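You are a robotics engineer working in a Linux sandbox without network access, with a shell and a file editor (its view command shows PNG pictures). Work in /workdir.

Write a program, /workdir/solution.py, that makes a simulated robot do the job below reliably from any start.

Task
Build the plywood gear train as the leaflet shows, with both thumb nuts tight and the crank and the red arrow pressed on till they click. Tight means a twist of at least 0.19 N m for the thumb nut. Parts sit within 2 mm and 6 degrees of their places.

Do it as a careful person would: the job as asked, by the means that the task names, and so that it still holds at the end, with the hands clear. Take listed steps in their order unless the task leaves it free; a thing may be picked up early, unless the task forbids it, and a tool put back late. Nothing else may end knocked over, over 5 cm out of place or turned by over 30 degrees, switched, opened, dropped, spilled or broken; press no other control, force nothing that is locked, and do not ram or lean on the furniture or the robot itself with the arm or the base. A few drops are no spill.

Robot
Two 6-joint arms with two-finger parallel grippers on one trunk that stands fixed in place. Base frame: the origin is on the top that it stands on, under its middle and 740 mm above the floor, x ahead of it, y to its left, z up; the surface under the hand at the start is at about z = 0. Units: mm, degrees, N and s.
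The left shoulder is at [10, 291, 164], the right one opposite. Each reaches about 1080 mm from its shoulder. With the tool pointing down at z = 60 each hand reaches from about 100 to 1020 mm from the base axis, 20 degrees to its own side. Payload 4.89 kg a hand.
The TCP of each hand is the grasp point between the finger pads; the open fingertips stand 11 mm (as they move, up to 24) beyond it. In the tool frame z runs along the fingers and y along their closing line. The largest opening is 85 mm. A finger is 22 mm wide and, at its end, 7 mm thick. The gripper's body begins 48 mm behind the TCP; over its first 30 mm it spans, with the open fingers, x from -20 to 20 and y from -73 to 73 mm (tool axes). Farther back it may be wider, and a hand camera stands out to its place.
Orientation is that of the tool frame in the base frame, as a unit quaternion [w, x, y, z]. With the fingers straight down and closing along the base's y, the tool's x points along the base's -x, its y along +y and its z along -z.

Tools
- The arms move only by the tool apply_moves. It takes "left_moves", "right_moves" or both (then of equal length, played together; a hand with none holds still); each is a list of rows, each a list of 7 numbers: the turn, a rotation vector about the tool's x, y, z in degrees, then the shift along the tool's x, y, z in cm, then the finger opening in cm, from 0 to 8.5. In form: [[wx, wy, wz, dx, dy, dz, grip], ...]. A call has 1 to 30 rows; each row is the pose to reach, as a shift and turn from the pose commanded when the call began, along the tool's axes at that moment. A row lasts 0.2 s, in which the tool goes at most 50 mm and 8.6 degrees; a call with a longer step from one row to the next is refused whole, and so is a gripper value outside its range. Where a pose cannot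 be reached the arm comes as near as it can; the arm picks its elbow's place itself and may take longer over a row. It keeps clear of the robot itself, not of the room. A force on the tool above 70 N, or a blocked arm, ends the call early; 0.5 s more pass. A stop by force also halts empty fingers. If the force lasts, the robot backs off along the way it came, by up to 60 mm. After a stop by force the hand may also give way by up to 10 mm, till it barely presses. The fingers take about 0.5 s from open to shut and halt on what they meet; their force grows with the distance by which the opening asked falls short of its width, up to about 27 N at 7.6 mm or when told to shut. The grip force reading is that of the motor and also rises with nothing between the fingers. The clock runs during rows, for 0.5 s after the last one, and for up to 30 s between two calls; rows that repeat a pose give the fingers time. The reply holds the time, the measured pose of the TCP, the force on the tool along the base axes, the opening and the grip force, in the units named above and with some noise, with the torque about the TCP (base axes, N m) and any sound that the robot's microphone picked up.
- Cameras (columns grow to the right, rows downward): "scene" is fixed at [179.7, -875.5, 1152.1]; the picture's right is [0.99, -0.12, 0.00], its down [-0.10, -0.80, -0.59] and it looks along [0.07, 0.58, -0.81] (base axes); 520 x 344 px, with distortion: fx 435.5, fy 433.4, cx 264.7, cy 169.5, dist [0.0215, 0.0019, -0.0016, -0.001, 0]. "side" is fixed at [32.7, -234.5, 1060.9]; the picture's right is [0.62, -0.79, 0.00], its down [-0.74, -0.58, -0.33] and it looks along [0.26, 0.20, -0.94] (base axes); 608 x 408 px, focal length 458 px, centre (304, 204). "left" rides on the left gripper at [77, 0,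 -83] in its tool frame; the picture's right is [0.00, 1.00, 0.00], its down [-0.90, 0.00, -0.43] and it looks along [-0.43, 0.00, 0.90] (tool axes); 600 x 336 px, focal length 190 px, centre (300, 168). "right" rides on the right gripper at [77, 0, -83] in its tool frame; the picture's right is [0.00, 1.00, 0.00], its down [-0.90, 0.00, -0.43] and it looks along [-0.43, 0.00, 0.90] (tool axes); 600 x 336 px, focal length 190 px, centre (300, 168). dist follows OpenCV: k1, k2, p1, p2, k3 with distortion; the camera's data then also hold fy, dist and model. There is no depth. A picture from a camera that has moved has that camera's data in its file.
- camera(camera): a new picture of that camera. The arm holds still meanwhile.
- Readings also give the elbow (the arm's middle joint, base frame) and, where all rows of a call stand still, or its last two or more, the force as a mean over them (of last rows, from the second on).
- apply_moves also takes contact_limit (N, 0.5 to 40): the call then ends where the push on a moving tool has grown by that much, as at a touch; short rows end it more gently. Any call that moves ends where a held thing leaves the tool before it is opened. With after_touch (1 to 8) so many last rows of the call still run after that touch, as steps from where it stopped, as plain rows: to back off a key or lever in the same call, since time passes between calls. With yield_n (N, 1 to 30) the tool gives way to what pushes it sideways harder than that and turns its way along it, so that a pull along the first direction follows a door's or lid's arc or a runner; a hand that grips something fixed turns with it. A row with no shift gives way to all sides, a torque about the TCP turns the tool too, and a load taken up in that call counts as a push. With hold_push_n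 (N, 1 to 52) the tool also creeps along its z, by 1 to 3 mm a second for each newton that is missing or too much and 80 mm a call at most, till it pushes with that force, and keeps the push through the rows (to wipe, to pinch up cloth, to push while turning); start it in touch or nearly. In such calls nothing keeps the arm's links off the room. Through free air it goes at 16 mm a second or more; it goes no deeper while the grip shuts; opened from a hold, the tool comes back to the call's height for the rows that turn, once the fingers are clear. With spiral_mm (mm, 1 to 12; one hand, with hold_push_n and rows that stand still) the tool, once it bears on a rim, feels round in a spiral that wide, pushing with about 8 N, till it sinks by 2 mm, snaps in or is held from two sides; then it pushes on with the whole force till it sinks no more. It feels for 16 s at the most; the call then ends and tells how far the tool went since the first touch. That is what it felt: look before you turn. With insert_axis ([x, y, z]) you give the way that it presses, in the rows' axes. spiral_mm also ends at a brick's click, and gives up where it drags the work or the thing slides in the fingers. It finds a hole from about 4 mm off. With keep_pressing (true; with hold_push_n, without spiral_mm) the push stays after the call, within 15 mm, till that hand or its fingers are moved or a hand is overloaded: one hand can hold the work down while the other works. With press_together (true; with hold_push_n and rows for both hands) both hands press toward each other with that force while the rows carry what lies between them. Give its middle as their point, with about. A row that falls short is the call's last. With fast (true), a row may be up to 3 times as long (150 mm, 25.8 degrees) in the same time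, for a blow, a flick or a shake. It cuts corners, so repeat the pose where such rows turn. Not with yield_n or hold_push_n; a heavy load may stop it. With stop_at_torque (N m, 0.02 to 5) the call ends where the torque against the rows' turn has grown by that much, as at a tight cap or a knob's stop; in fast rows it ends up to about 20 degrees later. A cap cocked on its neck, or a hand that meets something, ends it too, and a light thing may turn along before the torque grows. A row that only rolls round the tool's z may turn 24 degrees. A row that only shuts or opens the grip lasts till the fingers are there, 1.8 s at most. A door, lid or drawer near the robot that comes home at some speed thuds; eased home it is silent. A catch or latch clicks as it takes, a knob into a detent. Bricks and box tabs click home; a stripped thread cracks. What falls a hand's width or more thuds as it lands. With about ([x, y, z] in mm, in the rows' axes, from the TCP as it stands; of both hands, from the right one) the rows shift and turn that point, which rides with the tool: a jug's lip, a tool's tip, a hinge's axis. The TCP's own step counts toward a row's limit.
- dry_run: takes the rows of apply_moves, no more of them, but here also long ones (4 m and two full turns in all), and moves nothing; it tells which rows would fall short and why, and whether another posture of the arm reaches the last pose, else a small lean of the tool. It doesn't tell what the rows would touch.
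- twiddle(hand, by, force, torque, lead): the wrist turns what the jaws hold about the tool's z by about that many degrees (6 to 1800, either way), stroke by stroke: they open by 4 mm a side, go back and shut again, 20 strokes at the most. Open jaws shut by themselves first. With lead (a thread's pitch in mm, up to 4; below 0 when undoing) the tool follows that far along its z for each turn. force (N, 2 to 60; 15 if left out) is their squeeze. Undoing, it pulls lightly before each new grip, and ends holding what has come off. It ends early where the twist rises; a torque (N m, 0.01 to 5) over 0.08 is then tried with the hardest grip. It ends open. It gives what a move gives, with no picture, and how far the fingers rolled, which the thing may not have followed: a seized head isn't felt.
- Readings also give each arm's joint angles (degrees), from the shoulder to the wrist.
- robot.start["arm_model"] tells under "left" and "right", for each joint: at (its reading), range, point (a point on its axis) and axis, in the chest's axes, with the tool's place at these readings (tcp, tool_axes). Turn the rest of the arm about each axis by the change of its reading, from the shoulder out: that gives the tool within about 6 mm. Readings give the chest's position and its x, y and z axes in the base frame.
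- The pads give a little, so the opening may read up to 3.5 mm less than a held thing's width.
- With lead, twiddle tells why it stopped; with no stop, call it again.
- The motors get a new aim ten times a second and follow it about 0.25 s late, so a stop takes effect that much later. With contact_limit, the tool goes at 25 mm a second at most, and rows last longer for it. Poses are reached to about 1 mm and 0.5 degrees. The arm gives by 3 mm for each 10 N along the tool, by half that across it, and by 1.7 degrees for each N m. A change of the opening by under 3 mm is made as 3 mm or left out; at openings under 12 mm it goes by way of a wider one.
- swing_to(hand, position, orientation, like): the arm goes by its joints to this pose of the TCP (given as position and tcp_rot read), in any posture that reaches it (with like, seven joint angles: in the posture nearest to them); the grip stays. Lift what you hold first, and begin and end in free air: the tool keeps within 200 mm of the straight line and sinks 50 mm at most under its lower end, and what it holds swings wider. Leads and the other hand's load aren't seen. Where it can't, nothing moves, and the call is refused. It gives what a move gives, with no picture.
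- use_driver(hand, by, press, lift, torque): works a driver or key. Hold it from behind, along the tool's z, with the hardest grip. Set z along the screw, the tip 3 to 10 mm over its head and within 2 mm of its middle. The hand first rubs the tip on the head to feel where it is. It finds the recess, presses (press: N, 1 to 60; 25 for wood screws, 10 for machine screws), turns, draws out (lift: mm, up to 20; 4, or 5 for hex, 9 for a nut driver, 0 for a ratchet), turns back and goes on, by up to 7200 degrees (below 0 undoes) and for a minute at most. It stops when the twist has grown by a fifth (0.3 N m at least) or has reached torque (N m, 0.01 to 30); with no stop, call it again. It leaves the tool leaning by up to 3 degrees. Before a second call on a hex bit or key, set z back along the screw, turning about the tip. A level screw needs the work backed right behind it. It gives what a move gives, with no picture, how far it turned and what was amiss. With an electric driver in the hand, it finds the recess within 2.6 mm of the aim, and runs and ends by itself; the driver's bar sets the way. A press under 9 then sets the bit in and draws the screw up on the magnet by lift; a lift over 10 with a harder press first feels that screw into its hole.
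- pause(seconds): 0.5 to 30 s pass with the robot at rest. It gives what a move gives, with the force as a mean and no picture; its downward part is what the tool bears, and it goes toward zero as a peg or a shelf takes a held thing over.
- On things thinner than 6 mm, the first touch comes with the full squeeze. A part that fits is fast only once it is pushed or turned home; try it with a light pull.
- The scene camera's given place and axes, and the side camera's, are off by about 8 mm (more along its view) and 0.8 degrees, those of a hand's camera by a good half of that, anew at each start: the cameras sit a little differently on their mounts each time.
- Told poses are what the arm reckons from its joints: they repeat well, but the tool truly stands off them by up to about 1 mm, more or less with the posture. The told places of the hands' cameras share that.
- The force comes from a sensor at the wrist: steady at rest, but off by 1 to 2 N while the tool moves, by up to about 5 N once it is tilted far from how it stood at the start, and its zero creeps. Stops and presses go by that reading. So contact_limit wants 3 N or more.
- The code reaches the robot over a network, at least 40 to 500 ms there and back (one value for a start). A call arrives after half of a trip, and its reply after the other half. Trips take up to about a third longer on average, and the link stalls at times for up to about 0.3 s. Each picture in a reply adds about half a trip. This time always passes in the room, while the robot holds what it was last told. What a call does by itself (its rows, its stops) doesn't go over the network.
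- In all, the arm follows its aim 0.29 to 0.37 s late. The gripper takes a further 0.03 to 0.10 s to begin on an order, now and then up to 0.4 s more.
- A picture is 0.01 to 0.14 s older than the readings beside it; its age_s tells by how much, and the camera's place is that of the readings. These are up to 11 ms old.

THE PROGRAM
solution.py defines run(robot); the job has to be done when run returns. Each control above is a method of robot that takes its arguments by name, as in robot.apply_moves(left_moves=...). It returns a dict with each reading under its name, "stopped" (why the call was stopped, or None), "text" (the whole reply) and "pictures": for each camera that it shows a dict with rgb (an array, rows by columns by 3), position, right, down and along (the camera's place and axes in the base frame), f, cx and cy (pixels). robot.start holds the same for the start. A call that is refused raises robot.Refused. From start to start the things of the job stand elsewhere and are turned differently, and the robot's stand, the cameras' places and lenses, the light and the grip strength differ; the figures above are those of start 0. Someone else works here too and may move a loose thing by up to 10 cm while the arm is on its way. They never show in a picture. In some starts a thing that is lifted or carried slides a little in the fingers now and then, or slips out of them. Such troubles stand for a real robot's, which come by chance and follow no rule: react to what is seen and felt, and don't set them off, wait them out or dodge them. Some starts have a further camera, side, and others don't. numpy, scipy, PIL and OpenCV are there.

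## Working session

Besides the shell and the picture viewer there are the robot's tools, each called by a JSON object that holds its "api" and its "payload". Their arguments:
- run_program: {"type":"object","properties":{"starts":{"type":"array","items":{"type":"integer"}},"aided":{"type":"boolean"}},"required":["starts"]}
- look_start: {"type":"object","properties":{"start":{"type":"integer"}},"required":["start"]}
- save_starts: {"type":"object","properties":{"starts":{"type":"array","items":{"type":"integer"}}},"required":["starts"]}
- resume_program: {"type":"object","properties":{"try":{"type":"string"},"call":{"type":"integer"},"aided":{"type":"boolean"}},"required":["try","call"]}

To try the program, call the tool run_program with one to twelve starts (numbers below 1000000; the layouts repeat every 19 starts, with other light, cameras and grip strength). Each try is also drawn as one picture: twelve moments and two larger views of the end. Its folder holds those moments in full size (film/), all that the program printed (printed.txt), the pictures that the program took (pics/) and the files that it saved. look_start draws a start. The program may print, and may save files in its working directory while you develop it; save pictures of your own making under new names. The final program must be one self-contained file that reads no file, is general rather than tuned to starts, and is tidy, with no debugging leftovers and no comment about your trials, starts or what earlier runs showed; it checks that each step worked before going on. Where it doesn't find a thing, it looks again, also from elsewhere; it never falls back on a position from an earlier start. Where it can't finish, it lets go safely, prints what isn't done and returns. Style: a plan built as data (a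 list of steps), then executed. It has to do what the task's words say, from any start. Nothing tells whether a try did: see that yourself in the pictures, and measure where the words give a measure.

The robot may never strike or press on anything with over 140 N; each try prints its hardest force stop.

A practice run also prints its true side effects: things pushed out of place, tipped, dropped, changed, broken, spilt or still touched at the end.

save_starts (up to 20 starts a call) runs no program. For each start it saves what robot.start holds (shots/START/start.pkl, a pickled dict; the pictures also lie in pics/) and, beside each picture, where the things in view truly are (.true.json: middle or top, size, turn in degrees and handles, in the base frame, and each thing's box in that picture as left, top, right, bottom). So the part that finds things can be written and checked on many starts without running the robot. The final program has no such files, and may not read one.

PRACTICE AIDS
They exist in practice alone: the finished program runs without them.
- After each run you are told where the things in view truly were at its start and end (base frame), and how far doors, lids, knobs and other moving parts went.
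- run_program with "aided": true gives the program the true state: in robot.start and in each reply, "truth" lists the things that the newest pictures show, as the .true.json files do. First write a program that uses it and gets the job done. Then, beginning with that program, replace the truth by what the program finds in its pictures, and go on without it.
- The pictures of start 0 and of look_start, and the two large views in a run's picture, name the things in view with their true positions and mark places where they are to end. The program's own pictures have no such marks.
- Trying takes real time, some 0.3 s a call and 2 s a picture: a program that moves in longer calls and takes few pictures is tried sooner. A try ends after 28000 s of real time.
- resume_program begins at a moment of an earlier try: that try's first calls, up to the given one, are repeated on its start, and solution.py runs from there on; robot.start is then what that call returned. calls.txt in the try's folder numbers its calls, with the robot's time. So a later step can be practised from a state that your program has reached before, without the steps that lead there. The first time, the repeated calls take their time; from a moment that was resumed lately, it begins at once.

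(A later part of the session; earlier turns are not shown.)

```bash
cd /workdir && cat src/d_vision.py; cat dev/spy.py; cat dev/x_drop.py; cat dev/log.sh; cat dev/g1.py; cat dev/rv.py
```

```text
# ----------------------------------------------------------------------------
# Seeing: shapes are laid over the hand cameras' pictures and moved till they fit.
# ----------------------------------------------------------------------------

GAMMA = 2.0                             # edges lie truest in linear light
FLAT = (30, 30, 0.02, 0.02, 0.02, 20)   # how far a fit may move a pose: x, y, z and the three turns
LYING = (30, 30, 1, 20, 20, 20)
FREE = (30, 30, 10, 20, 20, 20)


def ramp(value, low, high):
    return np.clip((value - low) / (high - low), 0, 1)


def sample(image, pixels, mode=cv2.INTER_LINEAR):
    return cv2.remap(image, pixels.astype("f4"), None, mode, borderMode=cv2.BORDER_CONSTANT)


class View:
    """A picture from a hand's camera, with the parts of the robot that may be in it."""

    def __init__(self, picture, arm, other):
        told = frame(picture["right"], picture["down"], picture["along"], picture["position"])
        self.arm = arm
        self.tool = told @ inverse(CAMERA_MOUNT)
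        self.tool[:3, 3] = arm.pose[:3, 3]
        self.fingers = [solid.moved(self.tool) for solid in finger_solids(arm.opening)]
        self.links = np.vstack([arm.balls()[0, :24], other.balls()[0]])
        self.rgb = np.asarray(picture["rgb"])
        self.size = np.array(self.rgb.shape[1::-1])
        self.f, self.centre = picture["f"], np.array([picture["cx"], picture["cy"]]) - 0.5

    @property
    def camera(self):
        return self.tool @ self.arm.mount

    def pixels(self, local):
        """Where points, given in the camera's frame, fall in the picture."""
        return local[..., :2] / np.maximum(local[..., 2:], 1e-3) * self.f + self.centre

    def project(self, points):
        return self.pixels(apply(inverse(self.camera), points))

    def ground(self, pixels, z):
        """Where the rays through the pixels reach that height."""
        camera = self.camera
        rays = np.concatenate([(pixels - self.centre) / self.f, np.ones(pixels.shape[:-1] + (1,))], -1)
        rays = rays @ camera[:3, :3].T
        return camera[:3, 3] + rays * ((z - camera[2, 3]) / np.minimum(rays[..., 2], -1e-3))[..., None]

    def sees(self, points, solids=(), grow=1.5):
        """Which points are in the picture and hidden neither by the robot nor by the solids."""
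        eye, pixels = self.camera[:3, 3], self.project(points)
        seen = ((pixels > 1) & (pixels < self.size - 2)).all(1)
        rays, toward_links = points - eye, self.links[:, :3] - eye
        along = np.clip(unit(rays) @ toward_links.T, 0, np.linalg.norm(rays, axis=1)[:, None])
        closest = (toward_links ** 2).sum(1) - 2 * along * (unit(rays) @ toward_links.T) + along ** 2
        seen &= (closest > self.links[:, 3] ** 2).all(1)
        for solid in self.fingers:
            seen &= ~solid.hides(eye, points, 1.5)
        for solid in solids:
            seen &= ~solid.hides(eye, points, grow)
        return seen

    @functools.lru_cache(maxsize=4)
    def colours(self):
        """Each pixel's brightness, and its logs of red and of blue over green."""
        smooth = cv2.GaussianBlur(self.rgb.astype("f4"), (0, 0), 0.6)
        logs = np.log(smooth + 6)
        return smooth.mean(2), logs[..., ::2] - logs[..., 1:2]

    @functools.lru_cache(maxsize=10)
    def gradients(self):
        """The slopes of each colour along the rows and the columns, and the slope of a faint edge."""
        linear = cv2.GaussianBlur((self.rgb.astype("f4") + 8) ** GAMMA, (0, 0), 0.6)
        level = cv2.blur(linear, (9, 9)) ** (1 / GAMMA)
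        faint = (2.3 + 0.09 * level.mean(2, keepdims=True)) * GAMMA * level ** (GAMMA - 1)
        return [image.round().astype("i2") for image in (cv2.Scharr(linear, -1, 1, 0) / 32,
                                                         cv2.Scharr(linear, -1, 0, 1) / 32, faint)]

    def paint(self, colour):
        """How well each pixel agrees with the colour, from 0 to 1."""
        light, chroma = self.colours()
        pale, deep, spread = map(np.float32, PAINTS[colour])
        off = chroma - np.float32(self.arm.cast) - pale
        off -= np.clip(off @ (deep - pale) / norm(deep - pale) ** 2, 0, 1)[..., None] * (deep - pale)
        agreement = 1 / (1 + ((off ** 2).sum(2) / spread ** 2) ** 2)
        if colour in ("white", "grey", "wood", "brass", "yellow"):
            agreement = np.maximum(agreement, ramp(light, 215, 238) * (0.9 if colour in ("white", "wood") else 0.6))
        if colour in ("white", "black"):
            window = 1 + 2 * round(32 * self.f / max(self.camera[2, 3], 130))
            contrast = light / (cv2.medianBlur(light.astype("u1"), window) + 1.0)
            among_colours = ramp(cv2.blur(agreement, (window, window)), 0.6, 0.4)
            dark = np.maximum(ramp(contrast, 0.9, 0.65), among_colours * ramp(contrast, 1.6, 1.25))
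            agreement *= ramp(contrast, 0.95, 1.2) if colour == "white" else dark
        return agreement.astype("f4")

    @functools.lru_cache(maxsize=6)
    def edge_maps(self):
        """For eight directions, stacked: how clear an edge of that direction is near each pixel."""
        *slopes, faint = self.gradients()
        gx, gy = (slope / faint.astype("f4") for slope in slopes)
        xx, xy, yy = (gx * gx).sum(2), (gx * gy).sum(2), (gy * gy).sum(2)
        maps = []
        for c, s, _ in (np.float32(toward(22.5 * k)) for k in range(8)):
            across = np.maximum(xx * s * s - 2 * xy * c * s + yy * c * c, 0)
            clarity = across / (across + 1) * (across / (xx + yy + 1e-6)) ** 3
            maps.append(np.maximum(clarity, 1.2 * cv2.GaussianBlur(clarity, (0, 0), 2)).astype("f2"))
        return np.array(maps)

    def open_pixels(self, solids):
        """Where in the picture the table is hidden neither by the robot nor by the solids."""
        pixels = np.dstack(np.meshgrid(*(np.arange(1.5, size, 4) for size in self.size)))
        seen = self.sees(self.ground(pixels, 0).reshape(-1, 3), solids).reshape(pixels.shape[:2])
        return cv2.resize(seen.astype("f4"), tuple(self.size))

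    def nearest_edges(self, pixels, normals, width):
        """How far along each normal the picture's nearest matching edge lies, and how clear it is."""
        steps = np.arange(-round(5 * width + 2), round(5 * width + 2) + 1) / 2
        lines = pixels[:, None] + steps[:, None] * normals[:, None]
        *slopes, faint = self.gradients()
        faint = sample(faint, pixels[:, None]) + 1e-3
        gx, gy = (sample(slope, lines, cv2.INTER_CUBIC) / faint for slope in slopes)
        across = ((gx * normals[:, :1, None] + gy * normals[:, 1:, None]) ** 2).sum(2)
        strength = np.sqrt(across)
        peaks = (strength[:, 1:-1] >= strength[:, :-2]) & (strength[:, 1:-1] >= strength[:, 2:])
        clarity = strength / (strength + 1) * (across / ((gx ** 2 + gy ** 2).sum(2) + 1e-6)) ** 2
        clarity = clarity[:, 1:-1] * peaks
        best, rows = (clarity * np.exp(-0.5 * (steps[1:-1] / width) ** 2)).argmax(1), np.arange(len(pixels))
        a, b, c = (strength[rows, best + k] for k in range(3))
        finer = 0.25 * (a - c) / np.minimum(a - 2 * b + c, -1e-6) * peaks[rows, best]
        return steps[best + 1] + finer, clarity[rows, best]

    def compare(self, kind, pose, solids, width):
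        """The kind's seen edge points, how their places in the picture change as they move, their
        offsets from the picture's edges, and the trust in these."""
        camera = self.camera
        eye = apply(inverse(pose), camera[:3, 3])
        points, along, lengths = (column[0] for column in kind.shape.outline(eye[None]))
        seen = lengths > 0
        for solid in kind.shape.solids:
            seen &= ~solid.hides(eye, points, -0.7)
        points, along = apply(pose, points[seen]), along[seen] @ pose[:3, :3].T
        seen = self.sees(points, solids)
        if not seen.any():
            return np.zeros((0, 3)), np.zeros((0, 3)), np.zeros(0), np.zeros(0)
        points, along = points[seen], along[seen]
        local = apply(inverse(camera), points)
        pixels = self.pixels(local)
        normals = unit(self.project(points + 0.1 * along) - pixels)[:, ::-1] * (1, -1)
        offsets, clarity = self.nearest_edges(pixels, normals, width)
        pulls = np.column_stack([normals, -(normals * local[:, :2]).sum(1) / local[:, 2]]) * self.f / local[:, 2:]
        return points, pulls @ camera[:3, :3].T, offsets, clarity / (1 + (offsets / (0.6 * width)) ** 2)


def leverage(axes, points, pulls):
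    """How shifts along and turns about the axes move the points in the picture."""
    points, pulls = apply(inverse(axes), points), pulls @ axes[:3, :3]
    return np.hstack([pulls, np.radians(np.cross(points, pulls))])


def near(solids, place, reach):
    return [solid for solid in solids if solid.distance(place) < reach]


def fit(kind, start, views, solids=(), spread=FREE, widths=(3, 2, 1.5, 1, 1), axes=None):
    """Moves a pose till the kind's edges lie on the pictures'. Returns it with the share that do."""
    middle = apply(start, kind.middle)
    axes = shift(middle) if axes is None else axes
    solids = near(solids, middle, kind.radius + 90)
    stiffness = np.diag(1 / np.square(spread))
    change, pose = np.zeros(6), start
    for width in widths:
        points, pulls, offsets, trust = map(np.concatenate, zip(*(view.compare(kind, pose, solids, width)
                                                                  for view in views)))
        if len(trust) < 10:
            return start, 0.0
        rows = leverage(shift(axes[:3, :3] @ change[:3]) @ axes, points, pulls)
        change += np.linalg.solve(rows.T * trust @ rows + stiffness, rows.T @ (trust * offsets) - stiffness @ change)
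        pose = axes @ nudge(change) @ inverse(axes) @ start
    return rigid(pose), float(trust.mean())


def calibrate(arms, pose, close, far):
    """Fits the base's pose together with the way that each camera sits on its mount: first to the
    close pictures, then to the far ones too. Returns the pose and how well the poorer camera agrees."""
    stiffness = np.diag(1 / np.square([30, 30, 20] + [4, 4, 6, 0.5, 0.5, 0.3] * 2))
    change, start = np.zeros(15), pose
    stages = [(close, width) for width in (10, 10, 8, 8, 6, 5, 4, 3, 2, 1.5)]
    for views, width in stages + [(close + far, width) for width in (3, 2, 2, 1.5, 1, 1)]:
        normal, right_side, support = stiffness.copy(), -stiffness @ change, {arm: [0] for arm in arms}
        for view in views:
            points, pulls, offsets, trust = view.compare(BASE, pose, (), width)
            rows = np.hstack([leverage(shift(pose[:3, 3]), points, pulls)[:, [0, 1, 5]],
                              *(-leverage(view.camera, points, pulls) * (view.arm is arm) for arm in arms)])
            normal += rows.T * trust @ rows / width ** 2
            right_side += rows.T @ (trust * offsets) / width ** 2
            support[view.arm].extend(trust)
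        change += np.linalg.solve(normal, right_side)
        pose = shift(*change[:2], 0) @ start @ turn(change[2] * Z)
        for arm, six in zip(arms, change[3:].reshape(2, 6)):
            arm.mount = CAMERA_MOUNT @ nudge(six)
    return pose, min(np.mean(trust) for trust in support.values())


def colour_cast(view):
    """How far the camera's colours are off, judged by the mat."""
    table = np.array([(x, y, 0) for x in range(130, 480, 10) for y in range(-450, 550, 10)], float)
    chroma = sample(view.colours()[1], view.project(table[view.sees(table)])[None])[0]
    green = np.array([-0.22, -0.18])
    for spread in (0.25, 0.15, 0.1, 0.1):
        green = np.median(chroma[np.linalg.norm(chroma - green, axis=1) < spread], axis=0)
    return green - (-0.28, -0.125)


def left_edge(views):
    """Where the green mat ends on the left, at the wall."""
    ys = np.arange(450.0, 1000.0, 4)
    edges = []
    for view, x in itertools.product(views, range(150, 500, 50)):
        points = np.column_stack([np.full(len(ys), x), ys, 0 * ys])
        green, seen = -sample(view.colours()[1], view.project(points)[None])[0, :, 0], view.sees(points)
        step = np.r_[-np.ones(6), np.ones(6)]
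        drop = np.convolve(green, step, "same") * (np.convolve(seen, np.abs(step), "same") == len(step))
        if drop.max() > 0.6:
            edges.append(ys[drop.argmax()])
    return float(np.median(edges)) if len(edges) > 2 else None
# ---- development harness: logs calls, views and beliefs; can resume at a step
import sys,pickle,time,traceback,base64,zlib
np.set_printoptions(precision=2,suppress=True,linewidth=200)
RESUME=None; LIMIT=3200; AFTER=None
#RESUME#
class Spy:
    def __init__(s,robot):
        s.robot=robot; s.start=robot.start; s.Refused=robot.Refused; s.n=0; s.truth=[]; s.views=[]; s.states={}; s.clock=0; s.last=robot.start
    def __getattr__(s,name):
        def f(**k):
            s.n+=1
            if s.clock>LIMIT: raise RuntimeError('too long')
            try: r=getattr(s.robot,name)(**k)
            except s.Refused as e: print('  #%d %s REFUSED %s'%(s.n,name,e)); raise
            if r.get('truth') is not None and name=='camera': s.truth=r['truth']
            if 'clock' in r and name!='camera': s.clock=r['clock']
            h='left' if 'left_moves' in k or k.get('hand')=='left' else 'right'
            o={a:b for a,b in k.items() if not a.endswith('_moves')}
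            extra=' | '.join(l for l in r.get('text','').split('\n') if l and not l.split(':')[0].replace('left_','').replace('right_','') in('clock','position','tcp_rot','force','wrist_torque','width','finger_force','joint angles','elbow','chest position','chest axes','truth','mean force','head pan, tilt') and 'joints allow' not in l)
            if name not in('camera','pause'):
                if h+'_position' in r: print('  #%d %.0fs %s %s%s %s p%s %s w%.1f %s'%(s.n,s.clock,name.replace('apply_moves',''),h[0],len(k.get(h+'_moves',[])),' '.join('%s=%s'%(a[:7],np.round(b,2) if not isinstance(b,str) else b) for a,b in o.items()),np.array(r[h+'_position']),'F%s T%s'%(np.array(r[h+'_force']),np.array(r[h+'_wrist_torque'])) if extra else '',r[h+'_width'],extra[:520]))
                else: print('  #%d %s %s'%(s.n,name,extra[:200]))
            elif 'sound' in extra: print('  #%d %s'%(s.n,extra[:200]))
            return r
        return f
ALLKINDS={k.name:k for k in(BASE,LEAFLET,GEAR_BOARD,BRIDGE_BOARD,*KIT)}
NAMES={'base':'gear train base','gear board':'gear parts board','bridge board':'bridge parts board','leaflet':'gear train leaflet'}
def vs_truth(spy,kind,pose):
    T=[t for t in spy.truth if t['name']==NAMES.get(kind.name,kind.name)]
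    c=apply(pose,kind.middle); txt='%s c%s yaw %.1f tilt %.1f'%(kind.name,c,yaw_of(pose),tilt_of(pose))
    if T:
        t=min(T,key=lambda t:norm(c-t['centre'])); txt+=' ~err%s yaw %.0f tilt %.0f'%(np.round(c-t['centre'],1),t['yaw'],t['tilt'])
    return txt
def state_of(b):
    return dict(things=[(t.kind.name,t.pose.copy()) for t in b.things],fitted={PLAN.index(s):b.things.index(t) for s,t in b.fitted.items() if t in b.things},left=b.left,
        arms=[dict(mount=a.mount.copy(),cast=a.cast,home=a.home.copy(),pose=a.pose.copy(),opening=a.opening,grip=a.grip,hold=a.hold.copy(),origin=a.origin,load=b.things.index(a.load) if a.load in b.things else None) for a in b.arms])
def restore(b,st):
    b.things=[Thing(ALLKINDS[n],np.array(p)) for n,p in st['things']]; b.base=b.things[0] if b.things else None; b.left=st['left']; b.walls=room_walls(b.left,b.things[1])
    b.fitted={PLAN[i]:b.things[j] for i,j in st['fitted'].items()}
    for a,d in zip(b.arms,st['arms']):
        a.mount,a.cast,a.home,a.grip,a.hold=d['mount'],d['cast'],d['home'],d['grip'],d['hold']; a.origin=d.get('origin'); a.load=None if d['load'] is None else b.things[d['load']]
def wrap_method(cls,name,before=None,after=None):
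    old=getattr(cls,name)
    def new(self,*a,**k):
        ctx=before(self,*a,**k) if before else None
        if ctx=='skip': return
        try: r=old(self,*a,**k)
        except Trouble as e:
            if name in('attempt','survey'): print('TROUBLE #%d %s'%(self.robot.n,e))
            raise
        if after: after(self,r,ctx,*a,**k)
        return r
    setattr(cls,name,new)
def hook():
    def pic(b,v,_,arm):
        v.n=b.robot.n; b.robot.views.append(dict(n=v.n,cam=arm.name,tool=v.tool,state=state_of(b),truth=b.robot.truth,tag=[f.name for f in traceback.extract_stack() if f.name not in('new','pic','picture','<module>','run')][-4:],f=v.f,centre=v.centre))
    wrap_method(Bench,'picture',after=pic)
    def pre_survey(b):
        if RESUME: restore(b,RESUME['state']); return 'skip'
    def surveyed(b,r,_):
        print('wall',b.left,[(a.name,(inverse(CAMERA_MOUNT)@a.mount)[:3,3],turn_of(inverse(CAMERA_MOUNT)@a.mount)) for a in b.arms])
        b.robot.truth=[t for v in b.robot.views for t in v['truth']]
        for t in b.things: print(' found',vs_truth(b.robot,t.kind,t.pose))
    wrap_method(Bench,'survey',pre_survey,surveyed)
    def pre_step(b,step):
        i=PLAN.index(step)
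        if RESUME and i<RESUME['step']: return 'skip'
        if STOP is not None and i>=STOP: return 'skip'
        print('=== step',i,step,'call',b.robot.n,'clock',b.robot.clock); b.robot.states.setdefault(i,dict(step=i,call=b.robot.n,state=state_of(b))); sys.stdout.flush()
    def post_step(b,r,_,step):
        t=b.fitted[step]; l=inverse(b.base.pose)@t.pose
        print(' done',r,'local',apply(l,t.kind.middle)-t.kind.middle-(step.x,0,step.z),'spin %.1f'%wrap(yaw_of(l),t.kind.period or 1),vs_truth(b.robot,t.kind,t.pose))
    wrap_method(Builder,'carry_out',pre_step,lambda b,r,c,step:(post_step(b,r,c,step),globals().get('after_step',lambda *a:0)(b,step))); wrap_method(Builder,'attempt')
    wrap_method(Bench,'walk_round',after=lambda b,r,_,arm,t,*a:len(r)!=1 and print(' round',len(r),vs_truth(b.robot,t.kind,t.pose)))
    wrap_method(Bench,'spot',after=lambda b,r,_,t,*a:print(' spot',b.robot.n,'%.2f'%r,vs_truth(b.robot,t.kind,t.pose)))
    wrap_method(Planner,'choose_move',after=lambda b,r,_,t,*a:print(' move',r.arm.name,'direct' if r.direct else 'interim','lean %.0f/%.0f worth %.2f open %.0f daring %d'%(lean_of(t.pose@r.grasp),lean_of(r.goal@r.grasp),r.worth,r.opening,b.daring),'goal',r.goal[:3,3],'tilt %.0f'%tilt_of(r.goal)))
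    def seen(b,r,old,view):
        arm=view.arm; c=arm.load.kind.middle; print(' load',b.robot.n,'sup',np.round(r,2),'d',np.round(apply(arm.hold,c)-apply(old,c),1),np.round(turn_of(arm.hold@inverse(old)),1),vs_truth(b.robot,arm.load.kind,arm.load.pose))
    wrap_method(Handler,'see_load',lambda b,v:[v.arm.hold.copy()],lambda b,r,o,v:seen(b,r,o[0],v))
    wrap_method(Bench,'refit_base',lambda b,*a:[b.base.pose.copy()],lambda b,r,o,*a:print(' base sup %.2f'%r,'d',(b.base.pose-o[0])[:2,3],'%.2f'%wrap(yaw_of(b.base.pose)-yaw_of(o[0])),vs_truth(b.robot,BASE,b.base.pose).split('~')[-1]))
    wrap_method(Rig,'feel',after=lambda b,r,_,arm,goal,*a,**k:print('   felt',r,'miss',np.round((arm.pose-goal)[:3,3],1),'h %.1f'%b.height(arm.load.kind,arm.pose@arm.hold) if arm.load else ''))
    wrap_method(Builder,'find_on_pin',after=lambda b,r,_,step,t,v:print(' onpin',b.robot.n,r if r is None else '%.1f'%r,vs_truth(b.robot,t.kind,t.pose)))
    wrap_method(Builder,'read_shaft',after=lambda b,r,_,t:print(' shaft',b.robot.n,vs_truth(b.robot,t.kind,t.pose)))
    wrap_method(Bench,'take_stock',after=lambda b,r,_,v:b.fitted and print(' stock',[(t.kind.name,t.middle.round().tolist()) for t in b.things if t not in b.fitted.values()]))
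    global fit
    old_fit=fit
    def fit(*a,**k):
        r=old_fit(*a,**k); who=sys._getframe(1); name=who.f_code.co_name
        if name=='<genexpr>': name=who.f_back.f_code.co_name
        if name in('take','walk_round','find_on_pin','read_square'): SUP.setdefault(name,[]).append(round(r[1],2))
        return r
    def sups(name): return lambda *a:print('   sups',name,SUP.pop(name,''),SUP.pop('read_square',''))
    wrap_method(Bench,'walk_round',after=lambda b,r,*a:len(r)>1 and sups('walk_round')()); wrap_method(Builder,'find_on_pin',after=sups('find_on_pin')); wrap_method(Handler,'take',after=sups('take'))
    wrap_method(Builder,'read_shaft',after=sups(''))
SUP={}
STOP=None
#STOP#
_run=run
def run(robot):
    out=sys.stdout; sys.stdout=open('log.txt','w'); spy=Spy(robot); hook(); t0=time.process_time()
    if RESUME: spy.n=RESUME['call']
    try: _run(spy)
    except Exception as e: traceback.print_exc(file=sys.stdout); print('EXC',repr(e),file=out)
    finally:
        print('END clock',spy.clock,'cpu %.0f'%(time.process_time()-t0),'MB',__import__('resource').getrusage(0).ru_maxrss//1000); sys.stdout.flush()
        pickle.dump(dict(views=spy.views,states=spy.states),open('spy.pkl','wb'))
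        lines=[l.strip() for l in open('log.txt')]
        print([l[4:12] for l in lines if l.startswith('=== step')][-1:],[l[8:70] for l in lines if l.startswith('TROUBLE')][:9],[l[:60] for l in lines if l.startswith(('END','Stopped','The gear'))],file=out)
# development only: lets go of the load over the base on purpose, to practise the recovery
BASES={0:[287,-39],1:[308,38],2:[231,34],3:[312,42],4:[327,146],5:[274,168],6:[275,-51],7:[292,3],8:[330,-49],9:[314,50],10:[295,71],11:[268,55],12:[321,-31],13:[320,95],14:[281,-86],15:[311,139],16:[324,62],17:[322,-9],18:[287,-57]}
DROPS_AT={4:{1:25,3:0,7:20,11:15},10:{2:15,6:0,9:20,12:0},16:{0:0,4:30,10:0,12:25},18:{3:30,5:15,9:0,11:0}}
_bring=Builder.bring_over
def bring_over(self,arm,step,twin):
    c=[t for t in self.robot.start['truth'] if 'base' in t['name']][0]['centre'][:2]
    todo=DROPS_AT.get(min(BASES,key=lambda n:norm(np.subtract(BASES[n],c))),{}); i=PLAN.index(step)
    if i in todo:
        off=todo.pop(i); a=np.random.default_rng(i+int(self.robot.clock)).uniform(0,360)
        if off: self.travel(arm,shift(off*toward(a))@self.over(arm,step,twin,HOVER))
        else: _bring(self,arm,step,twin)
        print('DROP',step,off,'at',self.robot.n)
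        part,arm.load=arm.load,None
        self.set_grip(arm,part.kind.width+12); self.set_grip(arm,0); arm.load=part
        self.call('pause',seconds=.5)
    _bring(self,arm,step,twin)
Builder.bring_over=bring_over
#!/bin/sh
# log.sh run [from-pattern] : the log without plain moves
sed -n "/${2:-^wall\|^===}/,\$p" /workdir/runs/$1/log.txt | grep -v '^  #.* w[0-9.]* $' | grep -v '^  File\|^    [a-z~^]\|^ *[~^]*$' | sed 's/; the commanded pose now lies on the row.s line, as far along as the tool got//; s/the force on the tool changed by as much as was asked/TOUCH/; s/; the commanded pose is now the measured one//' | cut -c1-${3:-420}
exec(open('/workdir/dev/rv.py').read())
for name in sys.argv[1:]:
    R=Run(name); print(name); last=None
    for n,m in R.meta.items():
        T=m['truth']; b=[t for t in T if 'base' in t['name']]
        if not b or not ({'line_up','slide_on','read_shaft'}&set(m['tag'])) or len(m['state']['fitted'])<2: continue
        P=flat(*b[0]['centre'][:2],0,b[0]['yaw']); row={}
        for t in T:
            l=apply(inverse(P),t['centre'])
            if t['name'] in('drive pinion','double gear','output gear') and abs(l[1])<6 and abs(l[0])<70: row[int(np.argmin(np.abs(np.array(AXLES)-l[0])))]='%4.0f'%wrap(t['yaw']-b[0]['yaw'],180)+('^' if t['foot_top_z'][0]>45 else ' ')
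        s=' '.join(row.get(i,'     ') for i in range(4))
        if s!=last: print('  ',n,len(m['state']['fitted']),m['tag'][-1][:8],s)
        last=s
# reload the views of a run
exec(open('/workdir/dev/data.py').read())
ALLKINDS={k.name:k for k in(BASE,LEAFLET,GEAR_BOARD,BRIDGE_BOARD,*KIT)}
class Stub:
    class Refused(Exception): pass
    def __init__(s,n): s.start=pickle.load(open(f'/workdir/shots/{n%19}/start.pkl','rb'))
class Run:
    def __init__(s,name):
        s.name=name; s.dir='/workdir/runs/'+name; s.d=pickle.load(open(s.dir+'/spy.pkl','rb')); s.meta={m['n']:m for m in s.d['views']}; s.stub=Stub(int(name.split('start')[1]))
        s.files=sorted(f for f in glob.glob(s.dir+'/pics/*.png') if ('left' in f or 'right' in f) and not os.path.basename(f).startswith('000'))
        s.files.sort(key=lambda f:int(os.path.basename(f).split('_')[0])); s.files=dict(zip(s.meta,s.files[-len(s.meta):]))
    def bench(s,n):
        st=s.meta[n]['state']; b=Builder(s.stub)
        b.things=[Thing(ALLKINDS[k],np.array(p)) for k,p in st['things']]; b.base=b.things[0] if b.things else None; b.left=st['left']; b.walls=room_walls(b.left,b.things[1]) if b.things else []
        b.fitted={PLAN[i]:b.things[j] for i,j in st['fitted'].items()}
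        for a,d in zip(b.arms,st['arms']):
            a.mount,a.cast,a.home,a.grip,a.hold,a.pose,a.opening=d['mount'],d['cast'],d['home'],d['grip'],d['hold'],d['pose'],d['opening']; a.aim=a.pose; a.load=None if d['load'] is None else b.things[d['load']]
        return b
    def view(s,n,b=None):
        m=s.meta[n]; c=s.bench(n); arm=c.arms[m['cam']=='right']; cam=m['tool']@CAMERA_MOUNT
        p=dict(rgb=cv2.imread(s.files[n])[...,::-1].copy(),right=cam[:3,0],down=cam[:3,1],along=cam[:3,2],position=cam[:3,3],f=m['f'],cx=m['centre'][0]+.5,cy=m['centre'][1]+.5)
        v=View(p,arm,c.other(arm)); v.n=n; v.truth=m['truth']; v.tag=m['tag']; v.b=c
        if b: v.arm=b.arms[m['cam']=='right']
        return v
    def near(s,v,kind,place):
        return min((t for t in v.b.things if t.kind is kind),key=lambda t:norm(t.middle[:2]-place[:2]))
def zoom(v,centre,items=(),k=6,size=240,stretch=False):
    u=v.project(np.array(centre,float)[None])[0]; M=np.array([[k,0,size/2-k*u[0]],[0,k,size/2-k*u[1]]],float)
    im=cv2.warpAffine(v.rgb[...,::-1].copy(),M,(size,size),flags=cv2.INTER_CUBIC)
    if stretch: im=cv2.normalize(im,None,0,255,cv2.NORM_MINMAX)
    for kind,p in items:
        pts,_,off,tr=v.compare(kind,p,[],1)
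        if len(pts):
            for q,w in zip(v.project(pts),tr): cv2.circle(im,tuple(np.round(M@[*q,1]).astype(int).tolist()),1,(255,0,255) if w>.2 else (255,255,0),-1)
    return im
```

```bash
cd /workdir && export OMP_NUM_THREADS=1 OPENBLAS_NUM_THREADS=1; python dev/g1.py 018_start63 018_start75 018_start62; awk '/=== step 5/,/=== step 6/' runs/018_start63/log.txt | cut -c1-330 | tail -32
```

```text
018_start63
   194 2 line_up    0^                  
   201 2 slide_on    0                   
   215 3 line_up    0     0^            
   223 3 slide_on    0     0             
   237 4 line_up    0     0     0^      
   245 4 slide_on    0     0     0       
   268 5 line_up    0     0     0     0^
   278 5 slide_on  -65    35   -16     7 
   420 10 line_up  -65    34   -17     7 
   480 12 look_at  -65    34   -16     7 
   512 12 slide_on   89    47   -24    10 
018_start75
   140 2 line_up    0^                  
   147 2 slide_on    0                   
   186 3 line_up    0     0^            
   196 3 slide_on    0     0             
   211 4 line_up    0     0     0^      
   219 4 slide_on    0     0     0       
   291 5 line_up    0     0    -2     0^
   294 5 line_up    0     0    -2     1^
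   301 5 slide_on  -45    27   -12     6 
   446 9 line_up  -48    26   -13     5 
   503 11 look_at  -48    27   -12     6 
   572 11 slide_on  -48    27   -12     5 
   603 12 slide_on  -90    47   -23    10 
018_start62
   168 2 line_up    1^                  
   177 2 slide_on    0                   
   216 3 line_up    0     0^            
   226 3 slide_on    0     0             
   240 4 line_up    0     0     0^      
   248 4 slide_on    0     0     1       
   272 5 line_up    0     0     1     0^
   280 5 slide_on    0     0     1     0 
   445 11 look_at    0     0     0    -1 
 spot 258 0.71 output gear c[427.19 149.77  33.74] yaw 17.9 tilt 20.6 ~err[ 0.2  0.8 -0.3] yaw -84 tilt 21
 round 4 output gear c[427.19 149.77  33.73] yaw 96.1 tilt 20.6 ~err[ 0.2  0.8 -0.3] yaw -84 tilt 21
   sups walk_round [0.52] [0.27, 0.23, 0.25, 0.29, 0.43, 0.25, 0.23, 0.28, 0.3]
 move left direct lean 21/0 worth 2.16 open 30 daring 0 goal [ 285.79 -113.93   40.1 ] tilt 0
  #259 480s  l1  p[449.9 180.3  77.9]  w29.7 
  #260 485s  l21  p[447.7 149.2 135.8]  w29.7 
  #263 493s  l29 contact=6.0 p[432.3 149.4  47.3]  w29.7 
   felt False miss [ 0.2 -0.2  0.6] 
  #264 494s  l1  p[432.4 149.4  47.4]  w14.0 
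  #265 496s  l4  p[447.5 149.1 135.4]  w14.0 
   sups take [0.5, 0.53] 
  #266 502s  l27  p[ 285.4 -113.7  148.5]  w14.0 
 load 268 sup 0.56 d [-0.3 -0.1 -0. ] [ 0.1 -0.1 -0.1] output gear c[ 285.31 -113.52  134.12] yaw -80.8 tilt 0.1 ~err[0.3 0.5 0.1] yaw 99 tilt 0
 base sup 0.60 d [ 0.27 -0.58] 0.10 err[ 0.9 -0.4  0.1] yaw -81 tilt 0
  #269 507s  l15 contact=4 p[ 286.6 -114.7  105.6]  w14.0 
   felt False miss [ 0.4 -0.2  0.2] h 65.8
 load 271 sup 0.57 d [ 0.  -0.  -0.1] [0.1 0.  0.1] output gear c[ 286.62 -114.67   90.98] yaw -81.0 tilt 0.2 ~err[ 0.6  0.3 -0. ] yaw 99 tilt 0
 base sup 0.62 d [0.3  0.09] -0.09 err[ 1.2 -0.3  0.1] yaw -81 tilt 0
  #272 510s  l11 contact=8.0 p[ 286.3 -114.7   97.7] F[-0.3  0.6 -0.7] T[-0.05  0.01  0.01] w14.0 stopped in row 5 (left hand): the force on the tool changed by as much as was asked; the commanded pose now lies on the row's line, as far along as the tool got
   felt True miss [-0.1 -0.3 24.1] h 57.9
  #273 514s  l3 hold_pu=8 spiral_=4 insert_=[-0. -0.  1.] p[ 286.1 -114.5   77.7] F[-0.3  0.3 -0.6] T[-0.08 -0.01  0.  ] w14.0 the left tool went since the first touch: [-0.1, 0.3, -20.3] | stopped in row 3 (left hand): it sank and bears again, or is held from two sides; the commanded pose is now the measured one
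  #274 516s  l3 contact=8.0 p[ 286.2 -114.7   77.3]  w14.0 
   felt False miss [ 0.1 -0.2  3.7] h 37.5
  #275 517s  l1 contact=6.0 p[ 286.2 -114.7   77.3]  w14.0 
   felt False miss [ 0.  -0.  -0.3] h 37.5
  #276 518s  l1  p[ 286.2 -114.7   77.3]  w23.4 
 base sup 0.52 d [-0.5  -0.19] 0.01 err[ 0.7 -0.5  0.2] yaw -81 tilt 0
 onpin 278 0.9 output gear c[ 285.66 -114.48   65.91] yaw -74.4 tilt 0.1 ~err[ 0.7 -0.5  0.9] yaw 106 tilt 0
   sups find_on_pin [0.56, 0.26, 0.26, 0.23, 0.19, 0.15] 
  #279 521s  l4  p[ 286.1 -114.3  164.3]  w23.4 
 done None local [-0.1  -0.2   0.64] spin 6.5 output gear c[ 285.66 -114.48   65.91] yaw -74.4 tilt 0.1 ~err[ 0.7 -0.5  0.9] yaw 106 tilt 0
=== step 6 the pillar sleeve on the first post call 279 clock 521.3
```

```bash
cd /workdir && awk '/=== step 5/,/=== step 6/' runs/018_start75/log.txt | cut -c1-330 | tail -24; awk '/=== step 11/,/END/' runs/018_start75/log.txt | grep -v '^  #.* w[0-9.]* $' | cut -c1-260 | tail -70
```

```text
  #287 570s  r1  p[469.2 -85.   39.4]  w14.0 
  #288 572s  r4  p[469.6 -85.6 129. ]  w14.0 
   sups take [0.04, 0.51, 0.5] 
  #289 576s  r15  p[313.3   2.  148.8]  w14.0 
 load 291 sup 0.47 d [ 0.2  0.1 -0. ] [ 0.  -0.3 -0.1] output gear c[313.26   1.98 134.49] yaw 67.0 tilt 0.5 ~err[ 0.3 -1.  -0.5] yaw 67 tilt 0
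 base sup 0.59 d [-0.75 -0.81] -0.05 err[-0.  -0.3 -0. ] yaw 67 tilt 0
  #292 582s  r15 contact=4 p[312.5   1.8 105.1]  w14.0 
   felt False miss [0.4 0.2 0.2] h 65.6
 load 294 sup 0.5 d [-0.   0.1  0. ] [ 0.1 -0.  -0.1] output gear c[312.22   1.81  90.89] yaw 68.4 tilt 0.1 ~err[-0.8 -1.2 -0.1] yaw 68 tilt 0
 base sup 0.56 d [ 0.02 -0.04] 0.01 err[ 0.  -0.3  0. ] yaw 67 tilt 0
  #295 586s  r10 contact=8.0 p[312.2   1.6  97.1] F[ 0.3 -0.2  0.6] T[0.04 0.07 0.01] w14.0 stopped in row 5 (right hand): the force on the tool changed by as much as was asked; the commanded pose now lies on the row's line, as far along as the tool got
   felt True miss [-0.   0.1 23.8] h 57.6
  #296 595s  r3 hold_pu=8 spiral_=4 insert_=[-0.  0.  1.] p[311.9   2.2  74.6] F[ 1.2 -0.3  1.3] T[-0.01  0.17  0.02] w14.0 the right tool went since the first touch: [-0.4, 0.3, -1.6] | stopped in row 3 (right hand): it sank and bears again, or is held from two sides; the commanded pose is now the measured one
  #297 597s  r2 contact=8.0 p[311.9   2.2  74.6]  w14.0 
   felt False miss [ 0.  -0.   1.3] h 35.1
  #298 598s  r1 contact=6.0 p[311.9   2.2  74.6]  w14.0 
   felt False miss [-0.  -0.   0.5] h 35.1
  #299 599s  r1  p[311.8   2.3  73.4]  w23.8 
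 base sup 0.46 d [-0.18  0.06] 0.11 err[-0.2 -1.2  0. ] yaw 67 tilt 0
 onpin 301 0.1 output gear c[311.74   1.54  65.12] yaw 72.4 tilt 0.0 ~err[-0.3 -0.5  0.1] yaw 73 tilt 0
   sups find_on_pin [0.53, 0.26, 0.21, 0.17, 0.12, 0.13] 
  #302 603s  r4  p[311.6   2.1 163.6]  w23.8 
 done None local [-0.05 -0.07  0.06] spin 5.3 output gear c[311.74   1.54  65.12] yaw 72.4 tilt 0.0 ~err[-0.3 -0.5  0.1] yaw 73 tilt 0
=== step 6 the pillar sleeve on the first post call 302 clock 602.6
=== step 11 the arrow pressed on the output gear call 500 clock 1294.7
 base sup 0.63 d [-0.14 -0.18] 0.05 err[-0.5 -0.8  0.1] yaw 66 tilt 0
 shaft 509 output gear c[308.34  -2.38  65.2 ] yaw 71.3 tilt 0.0 ~err[-0.7 -1.4  0.2] yaw 72 tilt 0
   sups   [0.33, 0.18, 0.16, 0.18, 0.19, 0.19, 0.16, 0.16, 0.2]
 spot 513 0.77 arrow c[ 288.67 -552.06    5.97] yaw -15.3 tilt 0.0 ~err[-0.3  0.9 -0. ] yaw -15 tilt 0
 move right direct lean 0/0 worth 1.46 open 38 daring 0 goal [308.3   -2.31  79.89] tilt 0
   felt False miss [-0.8  0.3 -0.4] 
   sups take [0.54, 0.53] 
 load 523 sup 0.5 d [-0.2  0.1  0. ] [-0.  -0.1  0.2] arrow c[320.1   -6.65 114.85] yaw 71.0 tilt 0.2 ~err[ 0.1 -0.7 -0.2] yaw 71 tilt 1
 base sup 0.64 d [0.13 0.01] 0.03 err[-0.4 -0.8  0.1] yaw 66 tilt 0
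   felt False miss [ 1.5 -0.1  0.4] h 98.2
 load 526 sup 0.52 d [-0.  0.  0.] [-0.  -0.1 -0. ] arrow c[320.36  -5.78 104.24] yaw 71.5 tilt 0.2 ~err[ 0.4 -0.8  0.2] yaw 71 tilt 1
 base sup 0.65 d [0.26 0.35] 0.01 err[-0.1 -0.4 -0. ] yaw 66 tilt 0
DROP the arrow pressed on the output gear 0 at 526
TROUBLE #529 the arrow slipped out of the fingers
the arrow pressed on the output gear: the arrow slipped out of the fingers
 base sup 0.57 d [-0.57 -0.17] -0.02 err[-0.7 -0.6  0. ] yaw 66 tilt 0
 shaft 539 output gear c[308.13  -2.2   65.13] yaw 71.3 tilt 0.0 ~err[-0.9 -1.2  0.1] yaw 72 tilt 0
   sups   [0.31, 0.19, 0.17, 0.17, 0.19, 0.19, 0.17, 0.15, 0.17]
 base sup 0.60 d [ 0.35 -0.2 ] 0.01 err[-0.3 -0.8  0.1] yaw 66 tilt 0
 onpin 549 None arrow c[320.23  -5.95  20.  ] yaw 71.3 tilt 0.3 ~err[-96.8  23.1  14. ] yaw 105 tilt 0
   sups find_on_pin [0.07, 0.08, 0.09, 0.08] 
 spot 552 0.83 arrow c[416.38 -29.68   5.99] yaw 104.4 tilt 0.0 ~err[-0.6 -0.7 -0. ] yaw 105 tilt 0
 spot 555 0.81 arrow c[416.24 -29.63   6.08] yaw 104.1 tilt 0.0 ~err[-0.8 -0.6  0.1] yaw 105 tilt 0
 move right direct lean 0/0 worth 1.47 open 38 daring 0 goal [308.44  -2.28  79.85] tilt 0
   felt False miss [ 0.4  0.2 -0.1] 
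   sups take [0.57, 0.55] 
 load 565 sup 0.49 d [-0.2  0.   0. ] [-0.  -0.   0.5] arrow c[318.84  -5.52 114.01] yaw 70.9 tilt 0.2 ~err[-0.2 -0.5  0. ] yaw 70 tilt 0
 base sup 0.65 d [0.2 0.2] -0.02 err[-0.1 -0.6  0.1] yaw 66 tilt 0
   felt False miss [ 0.2  0.2 -0.1] h 97.8
 load 568 sup 0.51 d [ 0. -0.  0.] [ 0.  -0.   0.1] arrow c[319.15  -5.43 103.79] yaw 71.3 tilt 0.2 ~err[ 0.1 -0.4 -0.2] yaw 71 tilt 0
 base sup 0.66 d [-0.17  0.05] 0.03 err[-0.3 -0.5  0.1] yaw 66 tilt 0
  #569 1420s  r8 contact=8.0 p[308.4  -2.2 105.6] F[-0.3  0.2 -0.8] T[-0.11 -0.03  0.02] w21.6 heard: snap | stopped in row 8 (right hand): the force on the tool changed by as much as was asked; the commanded pose now lies on the row's line, as far along as th
   felt True miss [-0.2  0.   5.2] h 80.2
 base sup 0.66 d [-0.34 -0.05] -0.02 err[-0.6 -0.6  0.1] yaw 66 tilt 0
 onpin 572 0.2 arrow c[318.68  -5.65  86.  ] yaw 70.9 tilt 0.0 ~err[-0.3 -0.6  0. ] yaw 71 tilt 0
   sups find_on_pin [0.48, 0.48, 0.13, 0.1] 
 done None local [ 1.01 -0.06  0.13] spin 4.7 arrow c[318.68  -5.65  86.  ] yaw 70.9 tilt 0.0 ~err[-0.3 -0.6  0. ] yaw 71 tilt 0
=== step 12 the crank pressed on the drive pinion call 573 clock 1424.7
 base sup 0.59 d [-0.21  0.25] 0.00 err[-0.9 -0.3 -0.1] yaw 66 tilt 0
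 shaft 582 drive pinion c[ 256.21 -118.84   56.14] yaw 18.2 tilt 0.2 ~err[-0.8 -0.8  0.1] yaw -162 tilt 0
   sups   [0.16, 0.17, 0.17, 0.16, 0.29]
 spot 585 0.70 crank c[ 329.8  -354.77   26.77] yaw 103.6 tilt 0.0 ~err[-1.2 -0.8 -0.2] yaw 104 tilt 0
 move right direct lean 0/0 worth 1.44 open 38 daring 0 goal [ 256.35 -118.82   79.7 ] tilt 0
   felt False miss [ 0.  -0.5 -0.4] 
   sups take [0.55, 0.52] 
 load 595 sup 0.55 d [0.1 0.1 0.1] [0.  0.2 0.1] crank c[ 266.88 -115.15  118.32] yaw 108.5 tilt 0.2 ~err[-1.1 -1.1 -0.7] yaw 109 tilt 0
 base sup 0.66 d [ 0.28 -0.  ] -0.01 err[-0.6 -0.3 -0. ] yaw 66 tilt 0
   felt False miss [0.8 0.4 0.1] h 97.9
 load 598 sup 0.54 d [ 0. -0.  0.] [ 0.   0.1 -0.1] crank c[ 268.26 -114.77  108.68] yaw 108.5 tilt 0.2 ~err[-0.7 -0.8 -0.3] yaw 109 tilt 0
 base sup 0.67 d [0.19 0.01] -0.01 err[-0.4 -0.3  0. ] yaw 66 tilt 0
  #599 1469s  r8 contact=8.0 p[ 257.  -118.7  106.9] F[0.3 0.1 0.5] T[-0.15  0.15  0.03] w21.6 heard: snap | stopped in row 8 (right hand): the force on the tool changed by as much as was asked; the commanded pose now lies on the row's line, as far along as th
   felt True miss [0.1 0.2 5.4] h 80.4
   felt False miss [ 0.3 -0.   0.2] h 80.9
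 base sup 0.65 d [-0.28 -0.23] 0.01 err[-0.7 -0.6 -0. ] yaw 66 tilt 0
 onpin 603 -0.4 crank c[ 267.19 -123.65   90.15] yaw 66.2 tilt 0.1 ~err[-0.8 -0.7 -0.8] yaw 66 tilt 0
   sups find_on_pin [0.57, 0.57, 0.18, 0.15] 
 done None local [ 0.05 -0.11 -0.37] spin 0.0 crank c[ 267.19 -123.65   90.15] yaw 66.2 tilt 0.1 ~err[-0.8 -0.7 -0.8] yaw 66 tilt 0
The gear train is built.
END clock 1480.9 cpu 55 MB 347
```

```bash
cd /workdir && cat dev/u4.py; cat dev/ed.py; cat dev/p1.py; head -c 2500 dev/data.py; cat dev/mk.py; cat dev/build.py
```

```text
exec(open('/workdir/dev/rv.py').read())
# base refit: z fixed or not
E={}
for name in('018_start62','018_start63','018_start75','018_start69'):
    R=Run(name)
    for n,m in R.meta.items():
        if 'line_up' not in m['tag']: continue
        v=R.view(n); b=v.b; t=[t for t in m['truth'] if 'base' in t['name']]
        if not t: continue
        so=[s for x in [*b.fitted.values(),v.arm.load] for s in x.solids()]; level=flat(*b.base.pose[:2,3],0,yaw_of(b.base.pose))
        for sp in(FLAT,(30,30,.3,.1,.1,20)):
            p,s=fit(BASE,level,[v],so,sp,(5,3,2,1.5,1,1)); E.setdefault(sp,[]).append(np.r_[p[:2,3]-t[0]['centre'][:2],s])
for k,e in E.items(): print(k,np.sqrt((np.array(e)**2).mean(0)).round(3))
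# no way
R=Run('018_start57'); n=max(k for k in R.meta if k<348); b=R.bench(n); step=PLAN[10]; part=b.loose(NUT)[0]
m=b.choose_move(part,b.seat(step)); arm=m.arm; arm.opening=m.opening; goal=backed(part.pose@m.grasp,APPROACH)
print(arm.pose.round(1),goal.round(2),arm.wrist_coordinates(np.array([arm.pose,goal])).round(),arm.posture(np.array([arm.pose,goal]))[0].round())
so=b.solids()
for way in b.routes(arm,goal,NO_LOAD):
    g=b.gaps(arm,way,arm.opening,so); _,pos,links=arm.posture(way); hand=placed(way,HAND_BULK); k=g.argmin()
    print(len(way),k,(g<0).sum(),'%.0f'%g.min(),pos.all(),'%.0f %.0f %.0f'%(ball_gaps(hand,links[:,:15]).min(),ball_gaps(links[:,26:],links[:,:13]).min(),solid_gaps(links[:,15:],so).min()),g[-1])
R=Run('018_start69'); b=R.bench(504); part=b.loose(NUT)[0]; print(part.middle,len(b.things))
for arm in b.arms: print(len(b.picks(arm,part,41)[0]))
def sub(f,old,new,count=1):
    p='/workdir/src/'+f if '/' not in f else '/workdir/'+f; s=open(p).read()
    assert s.count(old)>=1,(f,old[:60]); assert count!=1 or s.count(old)==1,(f,'many',old[:60])
    open(p,'w').write(s.replace(old,new))
def between(f,a,b,new):
    p='/workdir/src/'+f; s=open(p).read(); i=s.index(a); j=s.index(b,i) if b else len(s)
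    open(p,'w').write(s[:i]+new+s[j:])
# offline: plans for every part of every layout, from true poses (tilted ones from the vision data)
exec(open('/workdir/dev/data.py').read()); exec(open('/workdir/dev/fake.py').read())
import multiprocessing as mp
SEATS=[(SHORT_SPACER,AXLES[2],21.8),(TALL_SPACER,AXLES[3],21.8),(PINION,AXLES[0],21.8),(DOUBLE_GEAR,AXLES[1],21.8),(DOUBLE_GEAR,AXLES[2],30.8),(OUTPUT_GEAR,AXLES[3],39.8),(SLEEVE,POSTS[0],20),(SLEEVE,POSTS[1],20),(BRIDGE,0,56),(NUT,POSTS[0],62),(NUT,POSTS[1],62),(CRANK,AXLES[0],79.8),(ARROW,AXLES[3],79.8)]
def guess(t,things):
    k=KINDS[t['name']]; p=true_pose(t)
    if p is not None: return p
    S=Search([],things); R=np.array([(turn(t['yaw']*Z)@turn(t['tilt']*toward(a)))[:3,:3] for a in range(0,360,10)])
    R=np.array([(turn(y*Z)@turn(t['tilt']*X))[:3,:3] for y in range(0,360,5)])
    P=S.resting(k,R,k.middle,np.array(t['centre'][:2]))
    return P[np.argmin(P[:,2,3])]
def world(n):
    f=Fake(n); J=Planner(f); T=truth(n)
    if n in{s%19 for s in RUNS}: T=load([s for s in RUNS if s%19==n][0])[2]
    for t in sorted(T,key=lambda t:-t['size'][0]): J.things.append(Thing(KINDS[t['name']],guess(t,J.things)))
    J.base=J.loose(BASE)[0]; J.turn_cradle()
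    J.left=[t for t in T if 'leaflet' in t['name']][0]['centre'][1]+690
    J.walls=room_walls(J.left,J.loose(LEAFLET)[0]); J.arms[0].home[1,3]=min(J.arms[0].home[1,3],J.left-210)
    for a in J.arms: a.pose=a.home.copy()
    return J
def describe(part,m):
    return '%s l%.0f/%.0f w%.2f%s'%(m.arm.name[0],lean_of(part.pose@m.grasp),lean_of(m.goal@m.grasp),m.worth,'' if m.opening>part.kind.width+10 else ' narrow')
def one(n):
    J=world(n); out='%d: '%n; t0=time.time()
    for i,(k,x,z) in enumerate(SEATS):
        seat=J.base.pose@shift(x,0,z); L=J.loose(k)
        if not L: out+=k.name+' MISSING; '; continue
        part=L[0]; arm=J.nearest_arm(part.middle); txt=''
        for j in range(4):
            try: m=J.choose_move(part,seat); d=m.direct
            except Trouble: txt+='STUCK R%.0f t%.0f'%(norm((part.middle-arm.root)[:2]),tilt_of(part.pose)); break
            if d:
                if txt or lean_of(part.pose@m.grasp)>15 or m.worth<1.3 or m.arm is not arm: txt+=describe(part,m)
                break
            txt+='via(%s t%.0f) '%(describe(part,m),tilt_of(m.goal)); g=m.goal
            up=Z*np.sign(g[2,2]) if k.reversible else Z
            part.pose=g if between(g[:3,2],up)>70 else Search([],J.others(part)).resting(k,(turn(aligning(g[:3,2],up))@g)[None,:3,:3],k.middle,apply(g,k.middle)[:2])[0]
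        if txt: out+=k.name[:8]+' '+txt+'; '
        part.pose=seat; J.fitted[i]=part
    return out+'%.0fs'%(time.time()-t0)
if __name__=='__main__':
    for k in set(s[0] for s in SEATS): print(k.name,len(grasps(k)[0]),end='; ')
    print()
    with mp.Pool(2) as P:
        for t in P.imap(one,[int(a) for a in sys.argv[1:]] or range(19)): print(t,flush=True)
import pickle,glob,sys,os,time
sys.path.insert(0,'/workdir/dev')
from build import build
exec(build())
from truths import truth
KINDS={k.name:k for k in(BASE,SHORT_SPACER,TALL_SPACER,SLEEVE,NUT,PINION,OUTPUT_GEAR,DOUBLE_GEAR,BRIDGE,CRANK,ARROW)}
KINDS.update({'gear train base':BASE,'gear parts board':GEAR_BOARD,'bridge parts board':BRIDGE_BOARD,'gear train leaflet':LEAFLET})
RUNS={int(r.split('start')[1]):r for r in sorted(glob.glob('/workdir/runs/00[78]_start*')) if os.path.exists(r+'/shots.pkl') and os.path.getsize(r+'/shots.pkl')>3e6}
def load(s):
    st=pickle.load(open(f'/workdir/shots/{s%19}/start.pkl','rb')); A={n:Arm(n,st) for n in('left','right')}
    V=[]
    for p in pickle.load(open(RUNS[s]+'/shots.pkl','rb')):
        a=A[p['cam']]; o=A['left' if p['cam']=='right' else 'right']; a.pose=p['tool']; o.pose=p['other']; v=View(p,a,o); v.tag=p['tag']; V.append(v)
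    T=truth(s%19)
    for t in pickle.load(open(RUNS[s]+'/parts.pkl','rb')).values():
        if not any(t['name']==u['name'] and norm(np.array(t['centre'])-u['centre'])<4 for u in T): T.append(t)
    return A,V,T
def true_pose(t):
    k=KINDS[t['name']]
    if k is LEAFLET: return flat(*t['centre'][:2],0,t['yaw'])@shift(0,-96.5,0)
    if k in(GEAR_BOARD,BRIDGE_BOARD,BASE): return flat(*t['centre'][:2],0,t['yaw'])
    if t['tilt'] not in(0,180): return None
    p=flat(*t['centre'][:2],t['foot_top_z'][0]+k.height/2,t['yaw'])@turn([t['tilt'],0,0])@shift(-k.middle)
    return p
def overlay(v,items,k=3,pad=14,crop=True):
    im=cv2.resize(v.rgb[...,::-1].copy(),None,fx=k,fy=k,interpolation=cv2.INTER_CUBIC); U=[]
    for kind,pose in items:
        pts,_,off,tr=v.compare(kind,pose,[],1)
        if not len(pts): continue
        uv=v.project(pts); U.append(uv)
        for p,w in zip(uv,tr): cv2.circle(im,tuple(np.round((p+.5)*k-.5).astype(int).tolist()),1 if k>1 else 0,(255,0,255) if w>.2 else (255,255,0),-1)
    if crop and U:
        U=np.vstack(U); a=np.maximum(U.min(0)-pad,0)*k; b=(U.max(0)+pad)*k; im=im[int(a[1]):int(b[1]),int(a[0]):int(b[0])]
    return im
def sheet(ims,n,w,h,labels=None):
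    out=[]
    for i,im in enumerate(ims):
        k=min(w/im.shape[1],h/im.shape[0]); im=cv2.resize(im,None,fx=k,fy=k,interpolation=cv2.INTER_AREA if k<1 else cv2.INTER_CUBIC)[:h,:w]
        t=np.zeros((h,w,3),'u1'); t[:im.shape[0],:im.shape[1]]=im if im.ndim==3 else im[...,None]
        if labels: cv2.putText(t,str(labels[i]),(2,12),0,.42,(0,255,255),1)
        out.append(t)
    while len(out)%n: out.ap# mk.py [run_dir step] [stop=N] [extra.py]: builds a dev solution with the spy
import sys,pickle,base64,zlib
sys.path.insert(0,'/workdir/dev')
from build import build
a=sys.argv[1:]; spy=open('/workdir/dev/spy.py').read(); extra=''
for x in list(a):
    if x.startswith('stop='): spy=spy.replace('#STOP#','STOP='+x[5:]); a.remove(x)
    if x.endswith('.py'): extra+=open(x).read(); a.remove(x)
if a:
    st=pickle.load(open('/workdir/runs/%s/spy.pkl'%a[0],'rb'))['states'][int(a[1])]
    spy=spy.replace('#RESUME#','RESUME=pickle.loads(zlib.decompress(base64.b64decode(%r)))'%base64.b64encode(zlib.compress(pickle.dumps(st))))
    print('resume',a[0],'call',st['call'])
open('/workdir/solution.py','w').write(build()+'\n'+extra+'\n'+spy)
import sys,glob
def build(extra=None,mods=None):
    fs=sorted(glob.glob('/workdir/src/*.py'))
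    if mods: fs=[f for f in fs if f.split('/')[-1][0] in mods]
    s=''.join(open(f).read() for f in fs)
    if extra: s+='\n\n'+''.join(open(e).read() for e in extra)
    return s
if __name__=='__main__':
    open('/workdir/solution.py','w').write(build(sys.argv[1:]))
```

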